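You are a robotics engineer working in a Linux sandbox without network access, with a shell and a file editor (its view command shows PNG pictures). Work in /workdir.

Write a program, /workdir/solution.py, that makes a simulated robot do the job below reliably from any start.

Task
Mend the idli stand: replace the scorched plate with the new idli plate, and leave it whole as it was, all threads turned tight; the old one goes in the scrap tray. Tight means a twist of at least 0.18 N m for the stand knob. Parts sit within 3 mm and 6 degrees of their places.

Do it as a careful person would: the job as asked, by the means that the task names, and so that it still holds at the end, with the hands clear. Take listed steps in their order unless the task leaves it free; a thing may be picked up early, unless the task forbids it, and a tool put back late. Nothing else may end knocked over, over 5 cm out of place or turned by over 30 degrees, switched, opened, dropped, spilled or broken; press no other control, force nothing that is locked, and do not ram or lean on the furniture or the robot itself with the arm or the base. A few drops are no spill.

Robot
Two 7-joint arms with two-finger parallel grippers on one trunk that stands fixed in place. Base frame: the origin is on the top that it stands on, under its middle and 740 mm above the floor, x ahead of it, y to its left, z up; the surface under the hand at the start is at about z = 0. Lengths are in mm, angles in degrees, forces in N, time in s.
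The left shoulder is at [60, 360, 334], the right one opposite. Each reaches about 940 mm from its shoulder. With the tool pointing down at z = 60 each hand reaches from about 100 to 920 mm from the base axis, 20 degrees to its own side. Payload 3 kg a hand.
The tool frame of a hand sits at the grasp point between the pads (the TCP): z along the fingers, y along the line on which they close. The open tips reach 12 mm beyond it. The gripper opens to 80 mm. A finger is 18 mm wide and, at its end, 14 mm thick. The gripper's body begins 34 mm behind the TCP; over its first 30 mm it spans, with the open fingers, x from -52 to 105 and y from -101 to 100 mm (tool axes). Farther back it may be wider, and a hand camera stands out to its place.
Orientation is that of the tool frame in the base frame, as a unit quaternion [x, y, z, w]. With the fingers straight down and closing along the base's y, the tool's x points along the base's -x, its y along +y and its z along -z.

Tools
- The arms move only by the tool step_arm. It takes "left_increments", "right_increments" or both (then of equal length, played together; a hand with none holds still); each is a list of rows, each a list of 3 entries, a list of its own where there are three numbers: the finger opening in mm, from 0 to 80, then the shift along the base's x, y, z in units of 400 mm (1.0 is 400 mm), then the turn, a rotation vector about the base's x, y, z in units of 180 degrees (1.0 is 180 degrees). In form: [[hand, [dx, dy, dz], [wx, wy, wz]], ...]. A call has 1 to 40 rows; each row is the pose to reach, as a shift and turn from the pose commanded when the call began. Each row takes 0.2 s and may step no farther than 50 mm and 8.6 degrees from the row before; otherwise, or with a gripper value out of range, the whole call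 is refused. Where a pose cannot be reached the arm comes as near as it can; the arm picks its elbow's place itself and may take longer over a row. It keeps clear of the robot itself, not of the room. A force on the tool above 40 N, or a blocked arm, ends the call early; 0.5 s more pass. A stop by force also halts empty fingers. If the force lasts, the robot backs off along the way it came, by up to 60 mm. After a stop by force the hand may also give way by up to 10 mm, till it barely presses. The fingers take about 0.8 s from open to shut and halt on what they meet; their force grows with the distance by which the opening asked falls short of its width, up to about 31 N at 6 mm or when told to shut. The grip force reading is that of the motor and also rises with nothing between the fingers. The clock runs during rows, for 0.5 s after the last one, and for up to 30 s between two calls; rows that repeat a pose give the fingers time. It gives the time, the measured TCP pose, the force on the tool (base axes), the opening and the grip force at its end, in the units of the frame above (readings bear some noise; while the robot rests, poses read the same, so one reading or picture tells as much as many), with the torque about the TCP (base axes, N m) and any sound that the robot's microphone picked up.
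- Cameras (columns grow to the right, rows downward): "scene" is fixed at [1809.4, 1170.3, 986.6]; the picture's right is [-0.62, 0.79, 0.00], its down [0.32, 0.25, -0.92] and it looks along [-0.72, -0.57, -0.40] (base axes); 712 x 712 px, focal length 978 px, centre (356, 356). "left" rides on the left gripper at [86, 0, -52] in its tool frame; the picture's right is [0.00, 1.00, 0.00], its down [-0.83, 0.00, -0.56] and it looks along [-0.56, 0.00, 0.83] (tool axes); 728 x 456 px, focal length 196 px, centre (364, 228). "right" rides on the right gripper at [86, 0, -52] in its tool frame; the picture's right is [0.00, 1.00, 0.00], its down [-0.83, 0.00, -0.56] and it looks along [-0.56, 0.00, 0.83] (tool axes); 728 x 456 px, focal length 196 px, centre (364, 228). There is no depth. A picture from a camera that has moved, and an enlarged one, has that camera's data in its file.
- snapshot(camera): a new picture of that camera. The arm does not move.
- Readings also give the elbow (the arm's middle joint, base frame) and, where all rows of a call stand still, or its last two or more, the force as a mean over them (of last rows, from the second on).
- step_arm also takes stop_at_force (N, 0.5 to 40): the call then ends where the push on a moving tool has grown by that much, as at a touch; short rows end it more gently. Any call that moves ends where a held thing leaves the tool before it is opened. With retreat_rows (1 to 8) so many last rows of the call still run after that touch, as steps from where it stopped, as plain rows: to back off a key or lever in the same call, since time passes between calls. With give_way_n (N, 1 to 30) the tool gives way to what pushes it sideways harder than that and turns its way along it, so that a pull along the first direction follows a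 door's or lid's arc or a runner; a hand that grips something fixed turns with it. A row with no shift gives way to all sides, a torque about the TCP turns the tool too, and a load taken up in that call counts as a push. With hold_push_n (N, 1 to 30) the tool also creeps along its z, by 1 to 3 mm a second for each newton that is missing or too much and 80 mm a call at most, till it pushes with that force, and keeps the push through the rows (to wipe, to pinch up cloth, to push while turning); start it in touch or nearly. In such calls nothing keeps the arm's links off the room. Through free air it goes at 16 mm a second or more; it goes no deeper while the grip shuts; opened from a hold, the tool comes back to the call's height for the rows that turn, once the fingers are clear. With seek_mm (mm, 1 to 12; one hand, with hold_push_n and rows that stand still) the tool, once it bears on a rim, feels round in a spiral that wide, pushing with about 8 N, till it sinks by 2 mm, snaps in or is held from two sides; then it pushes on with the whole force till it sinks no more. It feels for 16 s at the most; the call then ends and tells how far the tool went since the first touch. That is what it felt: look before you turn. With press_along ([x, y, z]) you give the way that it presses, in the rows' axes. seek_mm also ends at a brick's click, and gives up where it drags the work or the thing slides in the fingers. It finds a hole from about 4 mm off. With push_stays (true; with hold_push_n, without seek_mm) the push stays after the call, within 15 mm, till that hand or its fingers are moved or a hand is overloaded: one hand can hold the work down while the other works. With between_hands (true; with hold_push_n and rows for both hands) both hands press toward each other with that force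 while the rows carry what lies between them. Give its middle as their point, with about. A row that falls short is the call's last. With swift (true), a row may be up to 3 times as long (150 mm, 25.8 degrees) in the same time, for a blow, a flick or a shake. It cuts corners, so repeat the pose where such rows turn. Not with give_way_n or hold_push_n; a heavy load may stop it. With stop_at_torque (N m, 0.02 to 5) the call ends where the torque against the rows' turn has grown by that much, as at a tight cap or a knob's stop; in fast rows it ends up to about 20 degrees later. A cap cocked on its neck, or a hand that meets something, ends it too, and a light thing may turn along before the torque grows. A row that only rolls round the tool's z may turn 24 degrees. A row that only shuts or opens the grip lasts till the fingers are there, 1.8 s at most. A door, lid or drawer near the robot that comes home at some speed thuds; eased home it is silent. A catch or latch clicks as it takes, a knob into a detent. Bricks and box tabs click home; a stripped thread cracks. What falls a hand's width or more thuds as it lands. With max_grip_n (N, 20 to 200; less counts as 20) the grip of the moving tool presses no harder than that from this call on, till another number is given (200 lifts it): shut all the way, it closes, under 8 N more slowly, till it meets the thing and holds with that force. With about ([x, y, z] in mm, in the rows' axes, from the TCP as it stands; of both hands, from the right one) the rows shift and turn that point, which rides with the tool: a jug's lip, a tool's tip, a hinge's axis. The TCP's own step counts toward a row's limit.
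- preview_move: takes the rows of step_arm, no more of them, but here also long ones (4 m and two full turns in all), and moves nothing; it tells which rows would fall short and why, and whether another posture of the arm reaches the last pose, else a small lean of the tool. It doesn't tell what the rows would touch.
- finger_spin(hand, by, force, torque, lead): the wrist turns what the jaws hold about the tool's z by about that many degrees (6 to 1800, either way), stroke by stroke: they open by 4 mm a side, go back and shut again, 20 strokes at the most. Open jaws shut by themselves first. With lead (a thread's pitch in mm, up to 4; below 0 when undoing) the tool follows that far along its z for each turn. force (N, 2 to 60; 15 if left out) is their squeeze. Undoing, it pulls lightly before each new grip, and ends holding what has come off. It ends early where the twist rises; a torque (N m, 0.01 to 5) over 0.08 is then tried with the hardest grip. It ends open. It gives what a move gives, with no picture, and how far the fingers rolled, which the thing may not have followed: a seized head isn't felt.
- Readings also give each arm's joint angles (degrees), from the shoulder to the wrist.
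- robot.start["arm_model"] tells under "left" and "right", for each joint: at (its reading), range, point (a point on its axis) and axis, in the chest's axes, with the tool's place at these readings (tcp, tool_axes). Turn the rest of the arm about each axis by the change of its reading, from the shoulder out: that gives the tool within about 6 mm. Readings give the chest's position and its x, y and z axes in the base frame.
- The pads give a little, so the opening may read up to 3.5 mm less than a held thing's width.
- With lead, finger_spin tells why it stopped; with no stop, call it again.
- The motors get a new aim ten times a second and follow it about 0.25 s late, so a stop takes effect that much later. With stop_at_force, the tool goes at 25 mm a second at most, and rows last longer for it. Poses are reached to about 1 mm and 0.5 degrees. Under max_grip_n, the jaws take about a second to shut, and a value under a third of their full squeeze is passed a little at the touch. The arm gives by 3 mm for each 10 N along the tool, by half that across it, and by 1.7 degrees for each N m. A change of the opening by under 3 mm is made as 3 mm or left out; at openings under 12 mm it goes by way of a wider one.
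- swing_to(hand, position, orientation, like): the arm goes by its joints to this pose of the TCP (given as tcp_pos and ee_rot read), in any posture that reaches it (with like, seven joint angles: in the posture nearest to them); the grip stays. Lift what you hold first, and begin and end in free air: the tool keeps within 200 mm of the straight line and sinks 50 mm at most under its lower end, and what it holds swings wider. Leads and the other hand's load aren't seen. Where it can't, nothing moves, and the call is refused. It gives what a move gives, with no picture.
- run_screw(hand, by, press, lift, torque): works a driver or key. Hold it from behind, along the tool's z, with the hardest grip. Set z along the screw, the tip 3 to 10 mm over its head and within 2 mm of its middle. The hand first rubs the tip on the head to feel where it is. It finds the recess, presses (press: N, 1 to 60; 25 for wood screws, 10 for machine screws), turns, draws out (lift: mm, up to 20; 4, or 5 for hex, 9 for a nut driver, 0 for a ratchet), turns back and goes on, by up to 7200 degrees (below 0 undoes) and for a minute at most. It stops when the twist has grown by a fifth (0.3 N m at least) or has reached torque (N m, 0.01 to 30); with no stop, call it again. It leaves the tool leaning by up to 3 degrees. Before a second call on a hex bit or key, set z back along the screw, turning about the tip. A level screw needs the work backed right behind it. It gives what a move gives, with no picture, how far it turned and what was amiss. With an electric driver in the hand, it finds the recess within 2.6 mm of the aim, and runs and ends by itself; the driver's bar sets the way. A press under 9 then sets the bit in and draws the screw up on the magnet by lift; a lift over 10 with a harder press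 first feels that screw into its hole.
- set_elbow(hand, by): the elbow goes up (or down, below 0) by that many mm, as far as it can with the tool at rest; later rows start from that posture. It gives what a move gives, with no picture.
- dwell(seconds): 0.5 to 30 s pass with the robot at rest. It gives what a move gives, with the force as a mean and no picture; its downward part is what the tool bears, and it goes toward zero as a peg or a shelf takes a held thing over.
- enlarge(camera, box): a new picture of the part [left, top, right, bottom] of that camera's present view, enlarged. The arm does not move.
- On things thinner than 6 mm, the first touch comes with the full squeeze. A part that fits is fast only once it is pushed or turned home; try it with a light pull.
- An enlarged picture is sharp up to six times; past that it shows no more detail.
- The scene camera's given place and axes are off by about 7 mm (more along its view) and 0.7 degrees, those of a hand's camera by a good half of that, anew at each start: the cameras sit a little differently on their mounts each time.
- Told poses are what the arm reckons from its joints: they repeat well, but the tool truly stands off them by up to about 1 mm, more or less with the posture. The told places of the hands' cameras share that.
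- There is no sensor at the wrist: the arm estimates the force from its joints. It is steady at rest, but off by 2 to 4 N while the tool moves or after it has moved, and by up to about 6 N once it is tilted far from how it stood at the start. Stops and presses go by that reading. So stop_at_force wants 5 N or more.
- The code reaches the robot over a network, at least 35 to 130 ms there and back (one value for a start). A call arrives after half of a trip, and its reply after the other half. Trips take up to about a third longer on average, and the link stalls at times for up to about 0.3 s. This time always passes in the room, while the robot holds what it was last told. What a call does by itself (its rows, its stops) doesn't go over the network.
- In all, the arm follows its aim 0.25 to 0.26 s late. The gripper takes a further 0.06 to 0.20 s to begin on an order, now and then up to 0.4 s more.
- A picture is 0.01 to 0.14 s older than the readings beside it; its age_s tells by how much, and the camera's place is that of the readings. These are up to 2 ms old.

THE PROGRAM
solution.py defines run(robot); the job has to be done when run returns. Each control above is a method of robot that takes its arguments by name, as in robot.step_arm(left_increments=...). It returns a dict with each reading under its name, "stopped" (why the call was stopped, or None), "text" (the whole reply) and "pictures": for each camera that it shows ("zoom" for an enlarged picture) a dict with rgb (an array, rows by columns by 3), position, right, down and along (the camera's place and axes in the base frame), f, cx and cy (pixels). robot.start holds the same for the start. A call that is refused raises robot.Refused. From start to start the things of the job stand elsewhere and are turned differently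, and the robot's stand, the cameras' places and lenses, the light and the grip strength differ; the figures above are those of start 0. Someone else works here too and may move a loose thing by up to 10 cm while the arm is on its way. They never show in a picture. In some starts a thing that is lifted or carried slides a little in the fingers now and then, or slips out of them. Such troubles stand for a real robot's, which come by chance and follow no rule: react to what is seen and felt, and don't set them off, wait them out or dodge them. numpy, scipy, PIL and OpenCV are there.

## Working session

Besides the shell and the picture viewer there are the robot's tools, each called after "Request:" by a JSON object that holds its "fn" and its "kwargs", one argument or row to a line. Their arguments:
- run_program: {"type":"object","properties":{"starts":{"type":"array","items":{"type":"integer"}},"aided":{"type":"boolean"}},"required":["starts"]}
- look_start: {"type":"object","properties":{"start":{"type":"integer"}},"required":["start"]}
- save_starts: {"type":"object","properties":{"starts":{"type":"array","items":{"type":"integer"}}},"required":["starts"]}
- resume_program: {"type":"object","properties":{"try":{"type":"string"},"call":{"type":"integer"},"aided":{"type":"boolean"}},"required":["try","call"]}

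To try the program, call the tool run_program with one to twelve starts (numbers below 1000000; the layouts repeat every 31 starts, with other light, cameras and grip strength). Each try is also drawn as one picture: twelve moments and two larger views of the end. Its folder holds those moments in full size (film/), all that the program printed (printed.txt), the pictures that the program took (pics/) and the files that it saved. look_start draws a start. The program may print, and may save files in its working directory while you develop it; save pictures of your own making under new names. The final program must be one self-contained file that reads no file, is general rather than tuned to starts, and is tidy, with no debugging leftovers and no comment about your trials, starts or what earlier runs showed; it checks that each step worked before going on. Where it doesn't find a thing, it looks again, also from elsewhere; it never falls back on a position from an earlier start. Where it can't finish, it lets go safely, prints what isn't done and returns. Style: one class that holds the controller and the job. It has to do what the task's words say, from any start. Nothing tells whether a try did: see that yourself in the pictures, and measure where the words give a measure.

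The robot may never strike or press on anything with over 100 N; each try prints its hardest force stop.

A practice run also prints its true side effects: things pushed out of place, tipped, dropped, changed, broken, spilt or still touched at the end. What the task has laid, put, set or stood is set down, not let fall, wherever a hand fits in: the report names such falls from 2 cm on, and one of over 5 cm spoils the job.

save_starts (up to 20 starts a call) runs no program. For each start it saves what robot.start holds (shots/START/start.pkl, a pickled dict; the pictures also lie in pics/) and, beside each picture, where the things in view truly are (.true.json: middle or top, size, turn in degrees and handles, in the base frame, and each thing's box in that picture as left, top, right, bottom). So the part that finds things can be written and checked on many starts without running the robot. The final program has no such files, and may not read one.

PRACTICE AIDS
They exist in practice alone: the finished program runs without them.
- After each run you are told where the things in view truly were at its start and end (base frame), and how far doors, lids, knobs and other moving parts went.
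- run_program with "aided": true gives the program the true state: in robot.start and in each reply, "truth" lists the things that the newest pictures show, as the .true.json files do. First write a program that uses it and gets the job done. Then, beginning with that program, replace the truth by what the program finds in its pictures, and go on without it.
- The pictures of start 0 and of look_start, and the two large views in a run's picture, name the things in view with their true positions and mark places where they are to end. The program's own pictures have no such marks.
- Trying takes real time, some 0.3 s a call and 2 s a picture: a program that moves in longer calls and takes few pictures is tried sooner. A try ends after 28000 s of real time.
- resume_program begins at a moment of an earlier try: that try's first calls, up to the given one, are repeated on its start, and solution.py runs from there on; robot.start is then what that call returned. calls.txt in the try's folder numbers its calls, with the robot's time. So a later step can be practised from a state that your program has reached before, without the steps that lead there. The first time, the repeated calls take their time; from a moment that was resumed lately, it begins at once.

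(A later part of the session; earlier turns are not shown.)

```bash
cd /workdir && wc -l src.py dev/tail.py && cat dev/mk.sh && sed -n 1,420p src.py
```

```text
 1024 src.py
   82 dev/tail.py
 1106 total
#!/bin/bash
# usage: mk.sh [extra python text]
cd /workdir; (cat src.py dev/tail.py; echo "$1") > solution.py; python -c "import ast;ast.parse(open('solution.py').read())" && date
"""Mend the idli stand: swap its scorched plate for the new one and screw the knob tight again.

Lengths are in mm and angles in degrees; poses are 4 x 4 matrices in the base frame.
A step that goes wrong raises RuntimeError, upon which the robot looks round and tries it again.
"""
import itertools

import cv2
import numpy as np
from scipy.optimize import least_squares
from scipy.spatial.transform import Rotation

SIDE = {'left': 1, 'right': -1}
DOWN = np.diag([-1.0, 1.0, -1.0])

# The parts; heights count from the underside of each.
PLATE_RADIUS, FACE_TOP, RIM_TOP, HUB_BOTTOM, HUB_TOP, HUB_WIDTH = 80, 13.8, 22, 12, 42, 21.5
LEVELS, FIRST_SEAT, SPACING, STAGGER, ROD_TOP = 4, 18, 30, 60, 164
KNOB_RADIUS, KNOB_HEIGHT, KNOB_SEAT, KNOB_GRIP, KNOB_WIDTH, THREAD_PITCH = 14.6, 26, 150, 21, 28.3, 1.0
TRAY_SIZE, TRAY_FLOOR, TRAY_TOP = 210, 4, 28

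# The way of working.
LEAN = 42           # a hand on a hub leans so far that the rod passes in front of it
ROD_ROOM = 99.5     # length of rod that fits between the pads' middle and the camera's bracket
UPRIGHT_CAMERA = 34  # at this lean the hand's camera looks straight down
PAD_MIDDLE, GRIP_DEPTH = 3, 4
ROLL = 75           # how far the wrist must be free to roll either way on the knob
HOVER, HIGH = 220, 380
TALLEST = 280       # height granted to whatever else stands on the table
TIGHT = 0.3         # N m
ATTEMPTS = 6
CELL, MAP_HALF = 5, 900
KNOB, NEW, SCORCHED = 'knob', 'new plate', 'scorched plate'

# Balls (x, y, z, radius) that fill the hand and wrist, in the tool frame.
HAND_BALLS = np.array([(0, y, -62, 32) for y in (-72, -36, 0, 36, 72)]
                      + [(93, 0, -69, 22), (55, 0, -84, 12), (-40, 0, -66, 22),
                         (0, 0, -115, 46), (0, 0, -160, 48), (0, 0, -215, 50)], float)


def turn(axis, degrees):
    return Rotation.from_rotvec(np.multiply.outer(degrees, np.eye(3)['xyz'.index(axis)]), degrees=True).as_matrix()


def rotvec(rotation):
    return Rotation.from_matrix(rotation).as_rotvec(degrees=True)


def pose(position=(0, 0, 0), rotation=np.eye(3)):
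    """A pose, or a stack of them."""
    T = np.zeros(np.broadcast_shapes(np.shape(position)[:-1], np.shape(rotation)[:-2]) + (4, 4))
    T[..., :3, :3], T[..., :3, 3], T[..., 3, 3] = rotation, position, 1
    return T


def tool_pose(position, yaw, lean):
    """The fingers point down and lean by `lean`; the hand then lies toward `yaw` from them."""
    return pose(position, turn('z', yaw) @ turn('y', lean) @ DOWN)


def nudge(v):
    return pose(v[:3], Rotation.from_rotvec(v[3:], degrees=True).as_matrix())


def at_height(T, z):
    T = T.copy()
    T[..., 2, 3] = z
    return T


def apply(T, points):
    return np.asarray(points, float) @ T[:3, :3].T + T[:3, 3]


def apart(A, B):
    return np.linalg.norm(A[..., :2, 3] - B[..., :2, 3], axis=-1)


def yaw_of(T):
    return np.degrees(np.arctan2(-T[..., 0, 1], T[..., 1, 1]))


def tilt_of(T):
    return np.degrees(np.arccos(np.clip(T[2, 2], -1, 1)))


def wrap(angle, period=360):
    return (angle + period / 2) % period - period / 2


def polar(radius, angle):
    return np.stack([radius * np.cos(np.radians(angle)), radius * np.sin(np.radians(angle))], -1)


def outline(circles):
    """Points and outward normals on level circles given as (x, y, z, radius, count)."""
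    points, normals = [], []
    for x, y, z, radius, count in circles:
        normals.append(np.c_[polar(1, (np.arange(count) + 0.5) * 360 / count), np.zeros(count)])
        points.append([x, y, z] + radius * normals[-1])
    return np.vstack(points), np.vstack(normals)


CUPS = [(*polar(46, a), FACE_TOP, 28.5, 30) for a in (0, 120, 240)]
HOLES = [(*polar(r, a + b), FACE_TOP, 3.28, 10)
         for a in (60, 180, 300) for r, b in ((45, 0), (62, -9.75), (62, 9.75))]
RIM = [(0, 0, RIM_TOP, PLATE_RADIUS, 48), (0, 0, RIM_TOP, PLATE_RADIUS - 1.5, 24)]
HUB = [(0, 0, HUB_TOP, 11, 16), (0, 0, HUB_TOP, 4.65, 8)]
FACE, FLAT, PLATE = outline(CUPS + HOLES), outline(CUPS + HOLES + RIM), outline(CUPS + HOLES + RIM + HUB)
FOOT = outline([(0, 0, 2, 62, 90), (0, 0, 30, 11, 16)])


class IdliStandMender:
    def __init__(self, robot):
        self.robot = robot
        self.readings = dict(robot.start)
        self.opening = dict.fromkeys(SIDE, 80)
        self.arms = {hand: {key: np.array(value, float) for key, value in robot.start['arm_model'][hand].items()}
                     for hand in SIDE}
        self.chest = pose(robot.start['chest position'], np.transpose(robot.start['chest axes']))
        self.camera_error = {hand: np.eye(4) for hand in SIDE}
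        self.blank_view = {}
        for hand in SIDE:
            view = self.as_view(hand, robot.start['pictures'][hand])
            self.blank_view[hand] = dict(view, camera=np.linalg.inv(self.tcp(hand)) @ view['camera'])
        self.table_colour = {}
        self.free = self.tall_distance = None
        self.stand = self.top = self.tray = None   # the stand's foot, its top plate, the scrap tray
        self.stack = ['plate %d' % (level + 1) for level in range(LEVELS)]
        self.wanted = list(self.stack)
        self.plate_yaws = {}
        self.knob_on, self.top_scorched, self.stranded = True, False, False
        self.missing = None
        self.blocked = []
        self.lying = {}                            # name: pose, of the loose things on the table
        self.hand = None                           # the hand at work
        self.refuge = None                         # tool pose in which what is held can be set down

    # ------------------------------------------------------------------ moving

    def call(self, control, **arguments):
        reply = getattr(self.robot, control)(**arguments)
        self.readings.update(reply)
        return reply

    def tcp(self, hand):
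        return pose(self.readings[hand + '_tcp_pos'], Rotation.from_quat(self.readings[hand + '_ee_rot']).as_matrix())

    def rows(self, hand, poses):
        here = self.tcp(hand)
        return {hand + '_increments': [[self.opening[hand], ((T[:3, 3] - here[:3, 3]) / 400).tolist(),
                                        (rotvec(T[:3, :3] @ here[:3, :3].T) / 180).tolist()] for T in poses]}

    def between(self, hand, A, B, share, arc=True):
        """The pose part way from A to B, on an arc round the shoulder or on a straight line."""
        position = A[..., :3, 3] + share * (B[..., :3, 3] - A[..., :3, 3])
        if arc:
            shoulder = self.shoulder(hand) @ [1, 1j]
            a, b = A[..., :2, 3] @ [1, 1j] - shoulder, B[..., :2, 3] @ [1, 1j] - shoulder
            spot = shoulder + a * (b / a) ** share
            position[..., 0], position[..., 1] = spot.real, spot.imag
        whole = rotvec(B[..., :3, :3] @ np.swapaxes(A[..., :3, :3], -1, -2))
        return pose(position, Rotation.from_rotvec(share * whole, degrees=True).as_matrix() @ A[..., :3, :3])

    def move(self, goal, step=45, arc=False, touch=None):
        """Ease the working hand to a pose; with `touch` (N), return whether it met something."""
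        hand, start = self.hand, self.tcp(self.hand)
        samples = np.array([self.between(hand, start, goal, s, arc)[:3, 3] for s in np.linspace(0, 1, 21)])
        length = 20 * np.linalg.norm(np.diff(samples, axis=0), axis=1).max()
        angle = np.linalg.norm(rotvec(goal[:3, :3] @ start[:3, :3].T))
        count = int(max(length / step, angle / 8.2) * np.pi / 2) + 1
        poses = [self.between(hand, start, goal, np.sin(np.pi / 2 * (i + 1) / count) ** 2, arc) for i in range(count)]
        options = {'stop_at_force': touch} if touch else {}
        for first in range(0, count, 40):
            stopped = self.call('step_arm', **self.rows(hand, poses[first:first + 40]), **options)['stopped']
            if stopped and touch and 'force on the tool' in stopped:
                return True
            if stopped:
                raise RuntimeError('the %s hand %s' % (hand, stopped))
        if np.linalg.norm(self.tcp(hand)[:3, 3] - goal[:3, 3]) > 6:
            raise RuntimeError('the %s hand fell short of its goal' % hand)
        return False

    def settle(self, goal):
        """Take out what error is left after a move in free air."""
        for _ in range(3):
            self.call('dwell', seconds=0.5)
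            miss = np.linalg.inv(goal) @ self.tcp(self.hand)
            if np.linalg.norm(miss[:3, 3]) < 0.4 and np.linalg.norm(rotvec(miss[:3, :3])) < 0.3:
                return
            self.move(goal)

    def lift(self, z, **options):
        return self.move(at_height(self.tcp(self.hand), z), **options)

    def set_fingers(self, opening):
        self.opening[self.hand] = opening
        self.call('step_arm', **self.rows(self.hand, [self.tcp(self.hand)]))

    def holds(self, width):
        return abs(self.readings[self.hand + '_gripper_width'] - width) < 2.5

    def swing(self, hand, goal, joints=None):
        """Take an empty hand up and over to a pose high above the table; return whether it got there."""
        self.hand = hand
        if self.tcp(hand)[2, 3] < HIGH - 10:
            self.lift(HIGH)
        if joints is None:
            options, margin = self.postures(hand, goal[None])
            joints = options[0, margin[0].argmax()]
        try:
            reply = self.call('swing_to', hand=hand, position=goal[:3, 3].tolist(), like=joints.tolist(),
                              orientation=Rotation.from_matrix(goal[:3, :3]).as_quat().tolist())
        except self.robot.Refused:
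            return False
        return not reply['stopped']

    def park(self, hand):
        goal = tool_pose((280, 740 * SIDE[hand], 500), 60 * SIDE[hand], 0)
        if apart(self.tcp(hand), goal) > 20 and not self.swing(hand, goal):
            raise RuntimeError('the %s arm cannot get out of the way' % hand)

    def take_turn(self, hand):
        self.park(next(other for other in SIDE if other != hand))
        self.hand = hand

    # ------------------------------------------------------------------ planning

    def shoulder(self, hand):
        return apply(self.chest, self.arms[hand]['point'][0])[:2]

    def forward(self, hand, joints):
        """Tool poses, and the joints' points and axes, for rows of joint angles."""
        arm, T = self.arms[hand], np.tile(self.chest, (len(joints), 1, 1))
        points, axes = [], []
        for angle, point, axis in zip((joints - arm['at']).T, arm['point'], arm['axis']):
            points.append(T[:, :3, :3] @ point + T[:, :3, 3])
            axes.append(T[:, :3, :3] @ axis)
            rotation = Rotation.from_rotvec(np.outer(angle, axis), degrees=True).as_matrix()
            T = T @ pose(point - rotation @ point, rotation)
        return T @ pose(arm['tcp'], arm['tool_axes'].T), np.stack(points, 1), np.stack(axes, 1)

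    def track(self, hand, joints, goals, rounds=3, load=0):
        """Lead the joints to the goals as the arm would; return them with the margin that is left."""
        low, high = self.arms[hand]['range'].T
        for left in range(rounds, -1, -1):
            T, points, axes = self.forward(hand, joints)
            miss = np.c_[(goals[:, :3, 3] - T[:, :3, 3]) / 300,
                         np.radians(rotvec(goals[:, :3, :3] @ T[:, :3, :3].transpose(0, 2, 1)))]
            if left:
                J = np.dstack([np.cross(axes, T[:, None, :3, 3] - points) / 300, axes])
                change = np.degrees(J @ np.linalg.solve(J.transpose(0, 2, 1) @ J + 0.003 * np.eye(6), miss[..., None]))
                change = change[..., 0] / np.maximum(1, abs(change).max(1) / 30)
                joints = np.clip(joints + change, low, high)
        margin = np.minimum(self.clearance(hand, T, points, axes, load), 3 * np.minimum(joints - low, high - joints).min(1))
        return joints, np.where(np.linalg.norm(miss, axis=1) < 0.01, np.minimum(margin, 45), -99)

    def clearance(self, hand, T, points, axes, load):
        """Least distance of the arm, and of a load of that radius, from the robot and from what stands about."""
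        def beside(start, end, radius):
            line = np.subtract(end, start)
            share = np.clip((balls - start) @ line / (line @ line), 0, 1)
            return np.linalg.norm(balls - start - share[..., None] * line, axis=-1) - radius

        def over(distance, top):
            return np.hypot(np.maximum(distance, 0), np.maximum(balls[..., 2] - top, 0))

        elbow, wrist = points[:, 3], points[:, 4]
        forearm = wrist - axes[:, 4] * np.sum((wrist - elbow) * axes[:, 4], 1, keepdims=True)
        arm = [(points[:, 1] + points[:, 2]) / 2, points[:, 2], elbow + 45 * axes[:, 3], elbow - 45 * axes[:, 3],
               0.7 * forearm + 0.3 * wrist, 0.35 * forearm + 0.65 * wrist, wrist + 55 * axes[:, 5], wrist - 55 * axes[:, 5]]
        carried = np.c_[polar(max(load - 20, 0), np.arange(0, 360, 45)), np.full(8, -20)][:8 if load else 0]
        balls = np.concatenate([np.stack(arm, 1), HAND_BALLS[:, :3] @ T[:, :3, :3].transpose(0, 2, 1) + T[:, None, :3, 3],
                                carried + T[:, None, :3, 3]], 1)
        radii = np.r_[np.full(len(arm), 58), HAND_BALLS[:, 3], np.full(len(carried), 20)]
        x, y = self.shoulder(hand)
        own_base = beside((x, y, 0), (x, y, 340), 85)
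        own_base[:, :5] = np.inf
        gaps = [own_base, beside((0, 0, 110), (-200, 0, 1000), 22), beside((-80, 0, 75), (30, 0, 75), 58),
                beside((x, -y, 0), (x, -y, 670), 85), beside((x, -y, 670), (x + 180, -1.85 * y, 710), 85)]
        if self.tall_distance is not None:
            column, row = np.moveaxis(np.clip((balls[..., :2] + MAP_HALF) // CELL, 0, 2 * MAP_HALF // CELL).astype(int), -1, 0)
            gaps.append(over(self.tall_distance[row, column], TALLEST))
            away = np.linalg.norm(balls[..., :2] - self.stand[:2, 3], axis=-1)
            stand = np.minimum(over(away - PLATE_RADIUS, self.seat(len(self.stack) - 1) + RIM_TOP), over(away - 15, ROD_TOP))
            gaps.append(np.where(((apart(T, self.stand) > 30) & (load == 0))[:, None], stand, np.inf))
        return (np.min(gaps, 0) - radii).min(1)

    def postures(self, hand, goals, swivels=(0, -30, 30, -60, 60)):
        """For each goal, postures with the elbow swung aside by about those angles, and their margins."""
        side, swivel = SIDE[hand], np.tile(swivels, len(goals))
        goals = np.repeat(goals, len(swivels), 0)
        wrist = (goals[:, :2, 3] - 210 * goals[:, :2, 2] - self.shoulder(hand)) @ [1, 1j]
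        bearing = np.angle(wrist, deg=True)
        seeds = np.tile([0.0, 10, 0, 115, 0, 60, 0], (len(goals), 1))
        seeds[:, 0], seeds[:, 2] = -side * (bearing + swivel), 0.8 * side * swivel
        seeds[:, 6] = wrap(side * (yaw_of(goals) - bearing) + 45) - 45
        joints, margin = self.track(hand, seeds, goals, 25)
        return joints.reshape(-1, len(swivels), 7), (margin - abs(joints[:, 2]) / 10).reshape(-1, len(swivels))

    def legs(self, hand, grip, drop, roll):
        """The way from over the drop to the grip and back, as (tool pose, whether it is carried along there)."""
        def rolled(T):
            return [T @ pose(rotation=turn('z', a)) for a in (roll / 2, roll, 0, -roll / 2, -roll, 0)]

        over_grip, over_drop = at_height(grip, HOVER), at_height(drop, HOVER)
        way = [(T, False) for T in (rolled(grip) if roll and apart(grip, self.stand).max() < 30 else [])]
        way += [(self.between(hand, grip, over_grip, s), False) for s in (0.5, 1)]
        way += [(self.between(hand, over_grip, over_drop, s), True) for s in np.arange(1, 11) / 10]
        way += [(self.between(hand, over_drop, drop, s), False) for s in (0.5, 1)]
        way += [(T, False) for T in (rolled(drop) if roll and apart(drop, self.stand).max() < 30 else [])]
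        return way + [(over_drop, False), (at_height(drop, HIGH), False)]

    def routes(self, source, goals, turns, lean, load, roll):
        """Ways to bring a thing from a point to one of the goals, best first, as (hand, joints, grip, drop)."""
        found = []
        for hand in SIDE:
            grips = tool_pose(source, np.arange(-180, 180, 15), lean)
            joints, margin = self.postures(hand, grips)
            which, posture = np.nonzero((margin > 0) & (margin >= np.sort(margin, 1)[:, -2:-1]))
            pick, goal, twist = (a.ravel() for a in np.meshgrid(np.arange(len(which)), np.arange(len(goals)), turns))
            if not len(pick):
                continue
            joints, grip = joints[which, posture][pick], grips[which][pick]
            drop = tool_pose(goals[goal], yaw_of(grip) + twist, lean)
            joints, margin = self.track(hand, joints, grip, 0)
            for T, carried in self.legs(hand, grip, drop, roll):
                alive = margin > 0
                if alive.any():
                    joints[alive], left = self.track(hand, joints[alive], T[alive], load=load * carried)
                    margin[alive] = np.minimum(margin[alive], left)
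            merit = (margin - apart(grip, drop) / 30 - abs(twist) / 30 - abs(joints[:, 2]) / 15 - abs(joints[:, 4]) / 30
                     + 4 * (hand == self.hand))
            found += [(merit[i], hand, joints[i], grip[i], drop[i]) for i in np.nonzero(margin > 0)[0]]
        return [route[1:] for route in sorted(found, key=lambda route: -route[0])]

    def set_out(self, source, goals, turns, lean, load, roll=0):
        """Choose a route that the arm confirms and hover over its far end; return the grip and drop poses."""
        tried = []
        for hand, joints, grip, drop in self.routes(source, np.array(goals, float), turns, lean, load, roll):
            if any(hand == other and abs(joints - posture).max() < 20 for other, posture in tried):
                continue
            tried.append((hand, joints))
            self.take_turn(hand)
            if self.swing(hand, at_height(drop, HIGH), joints):
                way = [T for T, _ in self.legs(hand, grip, drop, roll)]
                if 'every row is in reach' in self.robot.preview_move(**self.rows(hand, way[::-1] + [grip]))['text']:
                    self.lift(HOVER)
                    return grip, drop
            if len(tried) > 12:
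                break
        raise RuntimeError('no arm has a clear way')

    # ------------------------------------------------------------------ seeing

    def as_view(self, hand, picture):
        told = pose(picture['position'], Rotation.from_matrix(
            np.transpose([picture['right'], picture['down'], picture['along']])).as_matrix())
        return {'hand': hand, 'image': np.log(np.float32(picture['rgb']) + 20), 'f': picture['f'], 'told': told,
                'centre': np.array([picture['cx'], picture['cy']]) - 0.5, 'camera': told @ self.camera_error[hand]}

    def look(self, point=None, radius=None):
        """The working hand's view: all of it, or enlarged round a point; None if that is out of sight."""
        hand = self.hand
        if point is None:
            return self.as_view(hand, self.robot.snapshot(camera=hand)['pictures'][hand])
        view = self.blank_view[hand]
        view = dict(view, camera=self.tcp(hand) @ view['camera'] @ self.camera_error[hand])
        size = np.array(view['image'].shape[1::-1])
        ring = self.project(view, outline([(*point, radius, 16)])[0])
        middle = (ring.min(0) + ring.max(0)) / 2
        if (middle < 0).any() or (middle > size).any():
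            return None
        half = size / 2 * np.clip((np.ptp(ring, axis=0) / size).max(), 1 / 6, 1)
        middle = np.clip(middle, half, size - half)
        box = np.r_[middle - half, middle + half].round().astype(int).tolist()
        return self.as_view(hand, self.robot.enlarge(camera=hand, box=box)['pictures']['zoom'])

    @staticmethod
    def project(view, points):
        local = apply(np.linalg.inv(view['camera']), points)
        return view['centre'] + view['f'] * local[..., :2] / np.maximum(local[..., 2:], 1e-3)

    @staticmethod
    def sample(image, pixels, how=cv2.INTER_LINEAR):
        return cv2.remap(image, np.float32(np.clip(pixels, -99, 9999)), None, how, borderValue=(np.nan,) * 4)

    def flatten(self, view, frame, half, step):
        """The picture as it lies on the xy plane of a frame, and the coordinates of its rows and columns."""
        ticks = np.arange(-round(half / step), round(half / step) + 1) * step
        x, y = np.meshgrid(ticks, ticks)
        blur = 0.4 * step * view['f'] / np.linalg.norm(view['camera'][:3, 3] - frame[:3, 3])
        pixels = self.project(view, apply(frame, np.dstack([x, y, 0 * x])))
        return self.sample(cv2.GaussianBlur(view['image'], (0, 0), blur), pixels), ticks

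    @staticmethod
    def edges(image):
        """Gradients with their angle doubled, so that either contrast counts alike; and their noise level."""
        gradient = cv2.Sobel(image, -1, 1, 0) + 1j * cv2.Sobel(image, -1, 0, 1)
        field = (gradient ** 2).sum(2)
        return np.nan_to_num(field), np.nanmedian(np.r_[abs(field).ravel(), 0]) + 1e-4

    def match(self, view, guess, reach, model, count=1, step=1.5):
        """The places near the guess, in its plane, where the model's outline lies best on edges."""
        points, normals = model
        frame = guess @ pose((0, 0, points[0, 2]))
        size = int(100 / step)
        flat, ticks = self.flatten(view, frame, reach + size * step, step)
        field, noise = self.edges(flat)
        field = field / (abs(field) + 6 * noise + 0.1)
        field = cv2.GaussianBlur(np.float32(np.dstack([field.real, field.imag])), (0, 0), 0.7)
        eye = apply(np.linalg.inv(frame), view['camera'][:3, 3])
        grow = eye[2] / (eye[2] - points[:, 2:] + points[0, 2])
        yaws = np.arange(0, 120, 5 if model is FLAT else 120)
        scores = []
        for yaw in yaws:
            spots = eye[:2] + (points @ turn('z', yaw)[:2].T - eye[:2]) * grow
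            column, row = np.clip(np.round(spots / step).astype(int) + size, 0, 2 * size).T
            way = (normals @ turn('z', yaw).T @ [1, 1j, 0]) ** 2
            kernel = np.zeros((2 * size + 1, 2 * size + 1, 2), np.float32)
```

```bash
cd /workdir && sed -n 420,900p src.py
```

```text
            kernel = np.zeros((2 * size + 1, 2 * size + 1, 2), np.float32)
            np.add.at(kernel, (row, column), np.c_[way.real, way.imag] / len(way))
            scores.append(cv2.matchTemplate(field, kernel, cv2.TM_CCORR))
        scores, ticks, found = np.array(scores), ticks[size:-size], []
        for _ in range(count):
            k, row, column = np.unravel_index(scores.argmax(), scores.shape)
            found.append((scores.max(), guess @ pose((ticks[column], ticks[row], 0), turn('z', yaws[k]))))
            scores[:, np.hypot(ticks[:, None] - ticks[row], ticks - ticks[column]) < 60] = -1
        return found

    def fit(self, view, T, model, spans, freedom=6):
        """Draw the model's outline onto ever nearer edges; return its pose and the share that lies on one."""
        points, normals = model
        scale = view['f'] / np.linalg.norm(view['camera'][:3, 3] - T[:3, 3])
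        field, noise = self.edges(cv2.GaussianBlur(view['image'], (0, 0), 0.8))
        field = np.float32(np.dstack([field.real, field.imag]))
        for span in spans:
            span = max(span * scale, 1.5)
            pixels = self.project(view, apply(T, points))
            along = self.project(view, apply(T, points + 0.01 * np.cross([0, 0, 1], normals))) - pixels
            across = along[:, ::-1] * [1, -1] / (np.linalg.norm(along, axis=1, keepdims=True) + 1e-12)
            offsets = np.arange(-span, span + 0.01, 0.2)
            values = np.nan_to_num(self.sample(field, pixels[:, None] + offsets[:, None] * across[:, None], cv2.INTER_CUBIC))
            values = (values @ [1, 1j]) * np.conj(across @ [1, 1j])[:, None] ** 2
            inner = values.real[:, 1:-1]
            peaks = ((inner >= values.real[:, 2:]) & (inner > values.real[:, :-2]) & (inner > 3 * noise)
                     & (inner > abs(values.imag[:, 1:-1])))
            seen = peaks.any(1)
            if seen.sum() < 12:
                return T, 0
            best = (peaks * abs(inner) ** 0.25 * np.exp(-(offsets[1:-1] / span) ** 2)).argmax(1)
            targets = pixels + offsets[1:-1][best, None] * across

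            def miss(v):
                moved = T @ nudge(np.pad(v, (0, 6 - freedom)))
                return np.sum((self.project(view, apply(moved, points[seen])) - targets[seen]) * across[seen], 1)

            result = least_squares(miss, np.zeros(freedom), loss='cauchy', f_scale=span / 4, max_nfev=12)
            T = T @ nudge(np.pad(result.x, (0, 6 - freedom)))
        return T, np.sum(abs(result.fun) < span / 2) / len(points)

    def find_plate(self, view, guess, reach, shifts=((0, 0), (8, 0), (-8, 0), (16, 0), (-16, 0))):
        """The pose of a plate near the guess, or None; `shifts` are changes of height and pitch to try."""
        best, best_share = None, 0.33
        for rise, pitch in shifts if view else ():
            start = guess @ pose((0, 0, rise + HUB_TOP), turn('y', pitch)) @ pose((0, 0, -HUB_TOP))
            T = self.match(view, start, reach, FLAT)[0][1]
            T = self.fit(view, T, FACE, (5, 4, 3, 2, 1.5, 1))[0]
            T, share = self.fit(view, T, PLATE, (1, 0.7, 0.5))
            if share > best_share:
                best, best_share = T, share
            if share > 0.5:
                break
        return best

    def find_foot(self, view, guess, reach):
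        if view is None:
            return None
        T, share = self.fit(view, self.match(view, guess, reach, FOOT)[0][1], FOOT, (3, 2, 1.2, 0.8), 2)
        return T if share > 0.45 else None

    def dark_spots(self, view, guess, reach):
        """Places near the guess where something of the knob's size is darker than all that is round it."""
        flat, ticks = self.flatten(view, pose((*guess[:2, 3], KNOB_HEIGHT - 8)), reach + 32, 2)
        bright = cv2.GaussianBlur(flat.mean(2), (0, 0), 1)
        radius = np.hypot(*np.mgrid[-15:16, -15:16] * 2)
        ring = cv2.erode(np.nan_to_num(bright, nan=0), np.uint8(abs(radius - 28) < 1.5))
        score = ring - cv2.filter2D(np.nan_to_num(bright, nan=9), -1, (radius < 10) / np.sum(radius < 10))
        rows, columns = np.nonzero((score > 0.25) & (score == cv2.dilate(score, np.ones((21, 21)))))
        return [(score[r, c], pose((*guess[:2, 3] + (ticks[c], ticks[r]), 0))) for r, c in zip(rows, columns)]

    def find_knob(self, view, guess, reach):
        """The pose of the knob standing near the guess, or None."""
        spots = self.dark_spots(view, guess, reach) if view else []
        if not spots:
            return None
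        T = max(spots, key=lambda spot: spot[0])[1]
        points, normals = outline([(0, 0, KNOB_HEIGHT - 1, KNOB_RADIUS, 42)])
        points[normals @ (view['camera'][:3, 3] - T[:3, 3]) > 0, 2] = KNOB_HEIGHT - 15
        T, share = self.fit(view, T, (points, normals), (8, 5, 3, 2.5), 2)
        return T if share > 0.6 else None

    @staticmethod
    def chroma(image):
        return image[..., [0, 2]] - image[..., 1:2]

    def is_table(self, view, flat):
        off = self.chroma(flat) - self.table_colour[view['hand']]
        return (abs(off[..., 0]) < 0.13) & (abs(off[..., 1]) < 0.28)

    def find_tray(self, view, guess, reach):
        """The pose of the tray as a red square of its size, or None."""
        if view is None:
            return None
        flat, ticks = self.flatten(view, at_height(guess, TRAY_TOP - 4), reach + TRAY_SIZE, 3)
        red = np.uint8(self.chroma(flat)[..., 0] - self.table_colour[view['hand']][0] > 0.35)
        for contour in cv2.findContours(red, cv2.RETR_EXTERNAL, cv2.CHAIN_APPROX_SIMPLE)[0]:
            middle, sides, _ = cv2.minAreaRect(contour)
            if np.all(abs(3 * np.array(sides) - TRAY_SIZE) < 20) and 9 * cv2.contourArea(contour) > 0.5 * TRAY_SIZE ** 2:
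                return pose((*apply(guess, (*(ticks[0] + 3 * np.array(middle)), 0))[:2], TRAY_FLOOR))
        return None

    def is_scorched(self, view, plate):
        """Steel is greyer than the table; a scorched plate is redder than it."""
        flat = self.flatten(view, plate @ pose((0, 0, FACE_TOP)), 50, 2)[0]
        return np.nanmedian(self.chroma(flat)[..., 0]) > self.table_colour[view['hand']][0] + 0.1

    # ------------------------------------------------------------------ getting to know the table

    @staticmethod
    def seat(level):
        return FIRST_SEAT + SPACING * level

    def overviews(self):
        """Wide views of the table from one place after another; the first two cover all of it."""
        for x, y, yaw in ((400, 200, 0), (330, 480, 45), (500, 0, 0), (300, 60, -30)):
            for hand, side in SIDE.items():
                self.take_turn(hand)
                if self.swing(hand, tool_pose((x, side * y, HIGH), side * yaw, UPRIGHT_CAMERA)):
                    view = self.look()
                    if hand not in self.table_colour:
                        self.learn_table_colour(view)
                    yield view

    def learn_table_colour(self, view):
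        colours = self.chroma(self.flatten(view, pose((300, 0, 0)), 400, 5)[0][:, 45:115]).reshape(-1, 2)
        colours = colours[np.isfinite(colours).all(1)]
        counts, red, blue = np.histogram2d(*colours.T, bins=(np.arange(-1, 1.5, 0.05), np.arange(-2, 1, 0.1)))
        i, j = np.unravel_index(cv2.blur(counts, (3, 3)).argmax(), counts.shape)
        self.table_colour[view['hand']] = np.median(colours[(abs(colours - (red[i], blue[j])) < (0.15, 0.3)).all(1)], 0)

    def go_over(self, point, hands=SIDE, yaw=None, z=HIGH):
        """Bring a camera as nearly over a point as an arm comfortably can, if asked at about that yaw."""
        ticks = np.arange(-240, 241, 60)
        dx, dy, yaws = (a.ravel() for a in np.meshgrid(ticks, ticks, np.arange(-180, 180, 30)))
        goals = tool_pose(np.c_[point[0] + dx, point[1] + dy, np.full(len(dx), z)], yaws, UPRIGHT_CAMERA)
        goals[:, :2, 3] += polar(42, yaws)
        options = []
        for hand in hands:
            joints, margin = self.postures(hand, goals, [0])
            cost = np.hypot(dx, dy) + 10 * (45 - margin[:, 0]) + abs(joints[:, 0, 4]) - 30 * (hand == self.hand)
            cost += 0 if yaw is None else 3 * abs(wrap(yaws - yaw))
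            options += [(cost[i], hand, goals[i], joints[i, 0]) for i in np.argsort(cost)[:4]]
        for _, hand, goal, joints in sorted(options, key=lambda option: option[0]):
            self.take_turn(hand)
            if self.swing(hand, at_height(goal, HIGH), joints):
                if z < HIGH:
                    self.lift(z)
                return self.call('dwell', seconds=0.5)
        raise RuntimeError('no arm gets a view of %s' % np.round(point[:2]))

    def search(self, what, suspects, confirm, views=()):
        """Go over each place that a wide view suggests till `confirm` finds the thing there."""
        seen = []
        for batch in itertools.chain([views], ([view] for view in self.overviews())):
            hints = sorted((hint for view in batch for hint in suspects(view)), key=lambda hint: -hint[0])
            for guess in [guess for _, guess in hints][:4]:
                if sum(apart(guess, other) < 30 for other in seen) < 2:
                    seen.append(guess)
                    found = confirm(guess)
                    if found is not None:
                        return found
        raise RuntimeError('the %s is nowhere to be seen' % what)

    def search_stand(self, views=()):
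        def suspects(view):
            if not self.stack:
                return self.match(view, pose((300, 0, 0)), 600, FOOT, 3, 2.5)
            return self.match(view, pose((300, 0, self.seat(len(self.stack) - 1))), 600, FLAT, 2, 2.5)

        def confirm(guess):
            self.go_over(guess[:2, 3])
            return self.see_stand(guess, 40)

        self.search('stand', suspects, confirm, views)

    def search_plate(self, views=()):
        """The pose of a plate on the table that is none of those already known."""
        def unknown(T):
            known = [other for name, other in self.lying.items() if name != KNOB]
            return all(apart(T, other) > 70 for other in known + [self.stand])

        def suspects(view):
            return [hint for hint in self.match(view, pose((300, 0, 3)), 600, FLAT, 6, 2.5) if unknown(hint[1])]

        def confirm(guess):
            outward = (guess - self.stand)[:2, 3] / apart(guess, self.stand)
            self.go_over(guess[:2, 3] + outward * max(0, 190 - apart(guess, self.stand)))
            plate = self.find_plate(self.look(apply(guess, (0, 0, FACE_TOP)), 125), guess, 30)
            return plate if plate is not None and unknown(plate) and plate[2, 3] < 45 else None

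        return self.search('plate', suspects, confirm, views)

    def search_knob(self):
        def suspects(view):
            return self.dark_spots(view, pose((300, 0, 0)), 600)

        def confirm(guess):
            self.go_over(guess[:2, 3])
            return self.find_knob(self.look(guess[:3, 3], 70), guess, 30)

        return self.search(KNOB, suspects, confirm)

    def search_tray(self, views=()):
        def suspects(view):
            tray = self.find_tray(view, pose((300, 0, 0)), 500)
            return [] if tray is None else [(1, tray)]

        return self.search('scrap tray', suspects, lambda tray: tray, views)

    def see_stand(self, guess, reach):
        """Look at the stand from where the hand is and note its place; return how many plates are on it, or None."""
        expected = len(self.stack)
        view = self.look((*guess[:2, 3], self.seat(expected - 1) + FACE_TOP), PLATE_RADIUS + 15 + reach)
        for count in sorted(range(LEVELS + 1), key=lambda count: abs(count - expected)):
            if count == 0:
                top = self.find_foot(view, pose((*guess[:2, 3], 0)), reach)
            else:
                top = self.find_plate(view, pose((*guess[:2, 3], self.seat(count - 1))), reach)
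                count = top is not None and int(round((top[2, 3] - FIRST_SEAT) / SPACING)) + 1
                if not 0 < count <= LEVELS or abs(top[2, 3] - self.seat(count - 1)) > 12 or tilt_of(top) > 5:
                    continue
            if top is not None:
                self.top, self.stand = top, pose((*apply(top, (0, 0, FACE_TOP))[:2], 0))
                self.top_scorched = count > 0 and self.is_scorched(view, top)
                return count
        return None

    def calibrate(self, hand):
        """Find how the camera truly sits on its hand, from views of the top plate from several sides."""
        bearing = np.angle((self.stand[:2, 3] - self.shoulder(hand)) @ [1, 1j], deg=True)
        told, seen = [], []
        for yaw, aside, z in ((0, 0, HIGH), (-75, 70, 300), (75, -70, 300), (-150, 0, 300), (40, 90, HIGH), (-40, -90, 300)):
            yaw = bearing + SIDE[hand] * yaw
            self.go_over(self.stand[:2, 3] + polar(aside, yaw + 90), [hand], yaw, z)
            view = self.look(apply(self.top, (0, 0, FACE_TOP)), PLATE_RADIUS + 25)
            plate = self.find_plate(view, pose((*self.top[:2, 3], self.seat(LEVELS - 1))), 20)
            if plate is not None:
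                told.append(view['told'])
                seen.append(np.linalg.inv(view['camera']) @ plate @ pose((0, 0, FACE_TOP)))
            if len(told) == 4:
                break
        if len(told) < 3:
            raise RuntimeError('the %s camera does not see the stand well' % hand)

        def miss(v):
            plates = np.array(told) @ nudge(v) @ np.array(seen)
            places, tilts = plates[:, :3, 3], np.degrees(plates[:, :2, 2])
            return np.r_[(places - places.mean(0)).ravel() / 0.2, (tilts - tilts.mean(0)).ravel() / 0.25, tilts.mean(0) / 0.3,
                         (places[:, 2].mean() - self.seat(LEVELS - 1) - FACE_TOP) / 0.3, v[:3] / 4, v[3:] / 0.4]

        self.camera_error[hand] = nudge(least_squares(miss, np.zeros(6), loss='soft_l1').x)
        self.top = told[-1] @ self.camera_error[hand] @ seen[-1] @ pose((0, 0, -FACE_TOP))
        self.stand = pose((*self.top[:2, 3], 0))

    def draw_map(self, views):
        """Mark the bare table, and the bright things other than stand and plate, which count as tall."""
        free = bright = False
        for view in views:
            flat, ticks = self.flatten(view, pose(), MAP_HALF, CELL)
            cells, eye = np.dstack(np.meshgrid(ticks, ticks)), view['camera'][:3, 3]
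            table = self.is_table(view, flat)
            known = np.zeros_like(table)
            for T, top in [(self.stand, ROD_TOP)] + [(T, HUB_TOP + 20) for T in self.lying.values()]:
                for z in np.linspace(0, top, 8):
                    known |= np.linalg.norm(cells + (eye[:2] - cells) * z / eye[2] - T[:2, 3], axis=2) < PLATE_RADIUS + 15
            free |= table
            bright |= ~table & ~known & (flat[..., 1] > np.median(flat[table][:, 1]) - 0.35)
        self.free = cv2.morphologyEx(np.uint8(free), cv2.MORPH_CLOSE, np.ones((3, 3)))
        tall = cv2.morphologyEx(np.uint8(bright) & ~self.free, cv2.MORPH_OPEN, np.ones((3, 3)))
        self.tall_distance = CELL * cv2.distanceTransform(1 - tall, cv2.DIST_L2, 5)

    def survey(self):
        views = list(itertools.islice(self.overviews(), 2))
        self.search_stand(views)
        for hand in sorted(SIDE, key=lambda hand: hand != self.hand):
            self.calibrate(hand)
        self.lying[NEW] = self.search_plate(views)
        self.tray = self.search_tray(views)
        self.draw_map(views)

    def free_spots(self, radius):
        """Bare places for a thing of that radius, those near the stand first."""
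        ticks = np.arange(-MAP_HALF, MAP_HALF + 1, CELL)
        cells = np.dstack(np.meshgrid(ticks, ticks))[::7, ::7].reshape(-1, 2)
        room = CELL * cv2.distanceTransform(self.free, cv2.DIST_L2, 5)[::7, ::7].ravel()
        taken = [(self.stand, PLATE_RADIUS + 25), (self.tray, 0.65 * TRAY_SIZE)] + [(T, 20) for T in self.blocked]
        for name, T in self.lying.items():
            taken.append((T, 40) if name == KNOB else (T, PLATE_RADIUS + self.overlap(T)))
        for T, size in taken:
            room = np.minimum(room, np.linalg.norm(cells - T[:2, 3], axis=1) - size)
        spots = cells[(room > radius + 20) & (cells[:, 0] > 120)]
        spots = spots[np.argsort(np.linalg.norm(spots - self.stand[:2, 3], axis=1))]
        if not len(spots):
            raise RuntimeError('the table has no room left')
        return np.r_[spots[:12], spots[12:140:6]]

    def overlap(self, plate):
        """How far a plate on the table has to come out to be clear of the stand."""
        return max(0, 2 * PLATE_RADIUS + 8 - apart(plate, self.stand))

    def check_spot(self, spot, radius):
        view = self.look((*spot[:2, 3], 0), radius + 25)
        flat, ticks = self.flatten(view, at_height(pose(spot[:3, 3]), 0), radius + 8, 3)
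        other = ~self.is_table(view, flat) & np.isfinite(flat[..., 0]) & (np.hypot(ticks, ticks[:, None]) < radius + 8)
        if cv2.erode(np.uint8(other), np.ones((5, 5))).any():
            self.blocked.append(spot)
            raise RuntimeError('something lies where it meant to set down')

    def check_stand(self):
        count = self.see_stand(self.stand, 12)
        if count is None:
            count = self.see_stand(self.stand, 120)
        if count != len(self.stack):
            raise RuntimeError('the stand is not as it was left')

    # ------------------------------------------------------------------ handling plates

    def hub_grip(self, plate, like, depth):
        """The tool pose, turned like another, with the pads' middle that deep under the top of the hub."""
        lean = np.cross((0, 0, 1), plate[:3, 2]) * (tilt_of(plate) > 1.5)
        rotation = Rotation.from_rotvec(lean).as_matrix() @ like[:3, :3]
        return pose(apply(plate, (0, 0, HUB_TOP - depth)) - rotation @ (0, 0, PAD_MIDDLE), rotation)

    def deepest_grip(self, level):
        return min(GRIP_DEPTH, ROD_ROOM - ROD_TOP + self.seat(level) + HUB_TOP)

    def see_lying(self, name, reach):
        """Look for a thing on the table where it was last seen, and note its pose."""
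        guess = self.lying.pop(name)
        self.missing = name
        if name == KNOB:
            found = self.find_knob(self.look(guess[:3, 3], reach + 40), guess, reach)
        else:
            found = self.find_plate(self.look(apply(guess, (0, 0, FACE_TOP)), reach + 90), guess, reach)
        if found is None or apart(found, guess) > reach + 10:
            raise RuntimeError('the %s is not where it was' % name)
        self.lying[name], self.missing = found, None
        return found

    def close_on(self, name, width):
        self.set_fingers(0)
        if not self.holds(width):
            raise RuntimeError('the fingers missed the %s' % name)
        self.lying.pop(name, None)
        self.missing = name

    def push(self, goal, step, touch, slack=4):
        """Go to a pose against light drag, as on the rod; fail where something bars the way."""
        for _ in range(4):
            before = self.tcp(self.hand)
            if not self.move(goal, step, touch=touch):
                return
            if np.linalg.norm(self.tcp(self.hand)[:3, 3] - goal[:3, 3]) < slack:
                return
            if np.linalg.norm(self.tcp(self.hand)[:3, 3] - before[:3, 3]) < 3:
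                break
        raise RuntimeError('something is in the way of the %s hand' % self.hand)

    def see_held(self, held):
        """The pose in the tool frame of the plate in the hand, given where it should be."""
        self.call('dwell', seconds=0.5)
        if not self.holds(HUB_WIDTH):
            raise RuntimeError('the plate has slipped out')
        tcp = self.tcp(self.hand)
        plate = self.find_plate(self.look(apply(tcp @ held, (0, 0, FACE_TOP)), PLATE_RADIUS + 15), tcp @ held, 10,
                                ((0, 0), (-4, 0), (0, 8), (0, -8), (-8, 0), (0, 16), (0, -16)))
        return held if plate is None else np.linalg.inv(tcp) @ plate

    def fetch_from_stand(self, grip):
        """Draw the top plate off the rod; return its pose in the tool frame."""
        grip = self.hub_grip(self.top, grip, self.deepest_grip(len(self.stack) - 1))
        self.move(at_height(grip, HOVER))
        self.push(at_height(grip, grip[2, 3] + 12), 20, None)
        self.settle(at_height(grip, grip[2, 3] + 12))
        self.push(grip, 5, 6, 2)
        self.close_on(self.stack[-1], HUB_WIDTH)
        self.stack.pop()
        self.refuge = self.tcp(self.hand)
        self.push(at_height(self.refuge, HOVER), 8, 12)
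        return np.linalg.inv(self.refuge) @ self.top

    def fetch_from_table(self, name, grip, depth):
        """Take up a plate that lies on the table; return its pose in the tool frame."""
        self.move(at_height(grip, HOVER), arc=True)
        if apart(self.see_lying(name, 110), grip) > 25:
            raise RuntimeError('the %s has been moved' % name)
        near = self.hub_grip(self.lying[name], grip, depth)
        self.move(at_height(near, near[2, 3] + 60))
        self.call('dwell', seconds=0.5)
        plate = self.see_lying(name, 20)
        grip = self.hub_grip(plate, grip, depth)
        self.settle(at_height(grip, grip[2, 3] + 25))
        self.push(grip, 8, 6, 2)
        self.close_on(name, HUB_WIDTH)
        self.refuge = self.tcp(self.hand)
        held = np.linalg.inv(self.refuge) @ plate
        outward = (plate - self.stand)[:3, 3] * (1, 1, 0) / apart(plate, self.stand)
        if self.overlap(plate) and self.stack:
            self.refuge = pose(outward * self.overlap(plate) + (0, 0, 1)) @ self.refuge
            self.push(self.refuge, 8, 10)
        self.push(at_height(self.refuge, self.refuge[2, 3] + 15), 5, 12)
        self.refuge = self.level_pose(self.refuge @ held, 0) @ np.linalg.inv(held)
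        self.move(at_height(self.refuge, HOVER), 30)
        return held

    @staticmethod
    def level_pose(T, z):
        return pose((*T[:2, 3], z), turn('z', yaw_of(T)))

    def set_down(self, goal):
        """Lower what is held till it stands, which should be at the goal, and let go of it."""
        self.move(at_height(goal, goal[2, 3] + 15), 30)
        for _ in range(3):
            if not self.move(at_height(goal, goal[2, 3] - 5), 5, touch=5) or self.tcp(self.hand)[2, 3] < goal[2, 3] + 3:
                break
        else:
            raise RuntimeError('something lies under what it is setting down')
        self.release()

    def release(self):
        self.set_fingers(80)
        self.refuge = None
        self.lift(HOVER, step=30)
        self.call('dwell', seconds=0.5)

    def lay_plate(self, name, held, drop, floor):
        """Carry the held plate to the drop pose, and lay it on the table or in the tray."""
        held = self.see_held(held)
        plate = self.level_pose(drop @ held, floor)
        plate[:2, 3] = drop[:2, 3]
        self.move(at_height(plate @ np.linalg.inv(held), HOVER), 30, arc=True)
        self.refuge = plate @ np.linalg.inv(held)
        self.set_down(plate @ np.linalg.inv(self.see_held(held)))
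        self.lying[name] = plate
        self.see_lying(name, 25)

    def choose_place(self, name, source):
        """Plan the way from a point to the scrap tray or a bare spot; return grip, drop and the floor's height."""
        height = HUB_TOP - GRIP_DEPTH + PAD_MIDDLE * np.cos(np.radians(LEAN))
        turns = np.arange(-120, 121, 30)
        if name == SCORCHED and not self.stranded:
            grip, drop = self.set_out(source, [(*self.tray[:2, 3], TRAY_FLOOR + height)], turns, LEAN, PLATE_RADIUS)
            tray = self.find_tray(self.look(), self.tray, 120)
            self.tray = self.search_tray() if tray is None else tray
            if tray is None or apart(tray, drop) > 30:
                raise RuntimeError('the scrap tray has been moved')
            drop[:2, 3] = tray[:2, 3]
            return grip, drop, TRAY_FLOOR
        grip, drop = self.set_out(source, [(*spot, height) for spot in self.free_spots(PLATE_RADIUS)], turns, LEAN, PLATE_RADIUS)
        self.check_spot(drop, PLATE_RADIUS)
        return grip, drop, 0

    def unstack(self):
        """Move the top plate to a bare spot or, if it is the scorched one, to the scrap tray."""
        level, name = len(self.stack) - 1, self.stack[-1]
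        grip, drop, floor = self.choose_place(name, (*self.stand[:2, 3], self.seat(level) + HUB_TOP))
        self.move(at_height(grip, HOVER), arc=True)
        self.call('dwell', seconds=0.5)
        self.check_stand()
        if apart(self.stand, grip) > 25:
            raise RuntimeError('the stand has been moved')
        self.plate_yaws[level] = yaw_of(self.top)
        if self.top_scorched and name != SCORCHED:
            self.stack[-1] = SCORCHED
            self.wanted[level] = NEW
            return
        self.lay_plate(name, self.fetch_from_stand(grip), drop, floor)

    def shift(self, name):
        """Move a plate on the table to a bare spot or, if it is the scorched one, to the scrap tray."""
        grip, drop, floor = self.choose_place(name, apply(self.lying[name], (0, 0, HUB_TOP)))
        self.lay_plate(name, self.fetch_from_table(name, grip, GRIP_DEPTH), drop, floor)

    def wanted_yaw(self, level):
        """The yaw that keeps the stack's stagger, by the median of what the plates had."""
        yaws = np.array([yaw - STAGGER * k for k, yaw in self.plate_yaws.items()])
        return yaws[0] + np.median(wrap(yaws - yaws[0], 120)) + STAGGER * level

    def restack(self):
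        """Thread the next plate onto the rod."""
```

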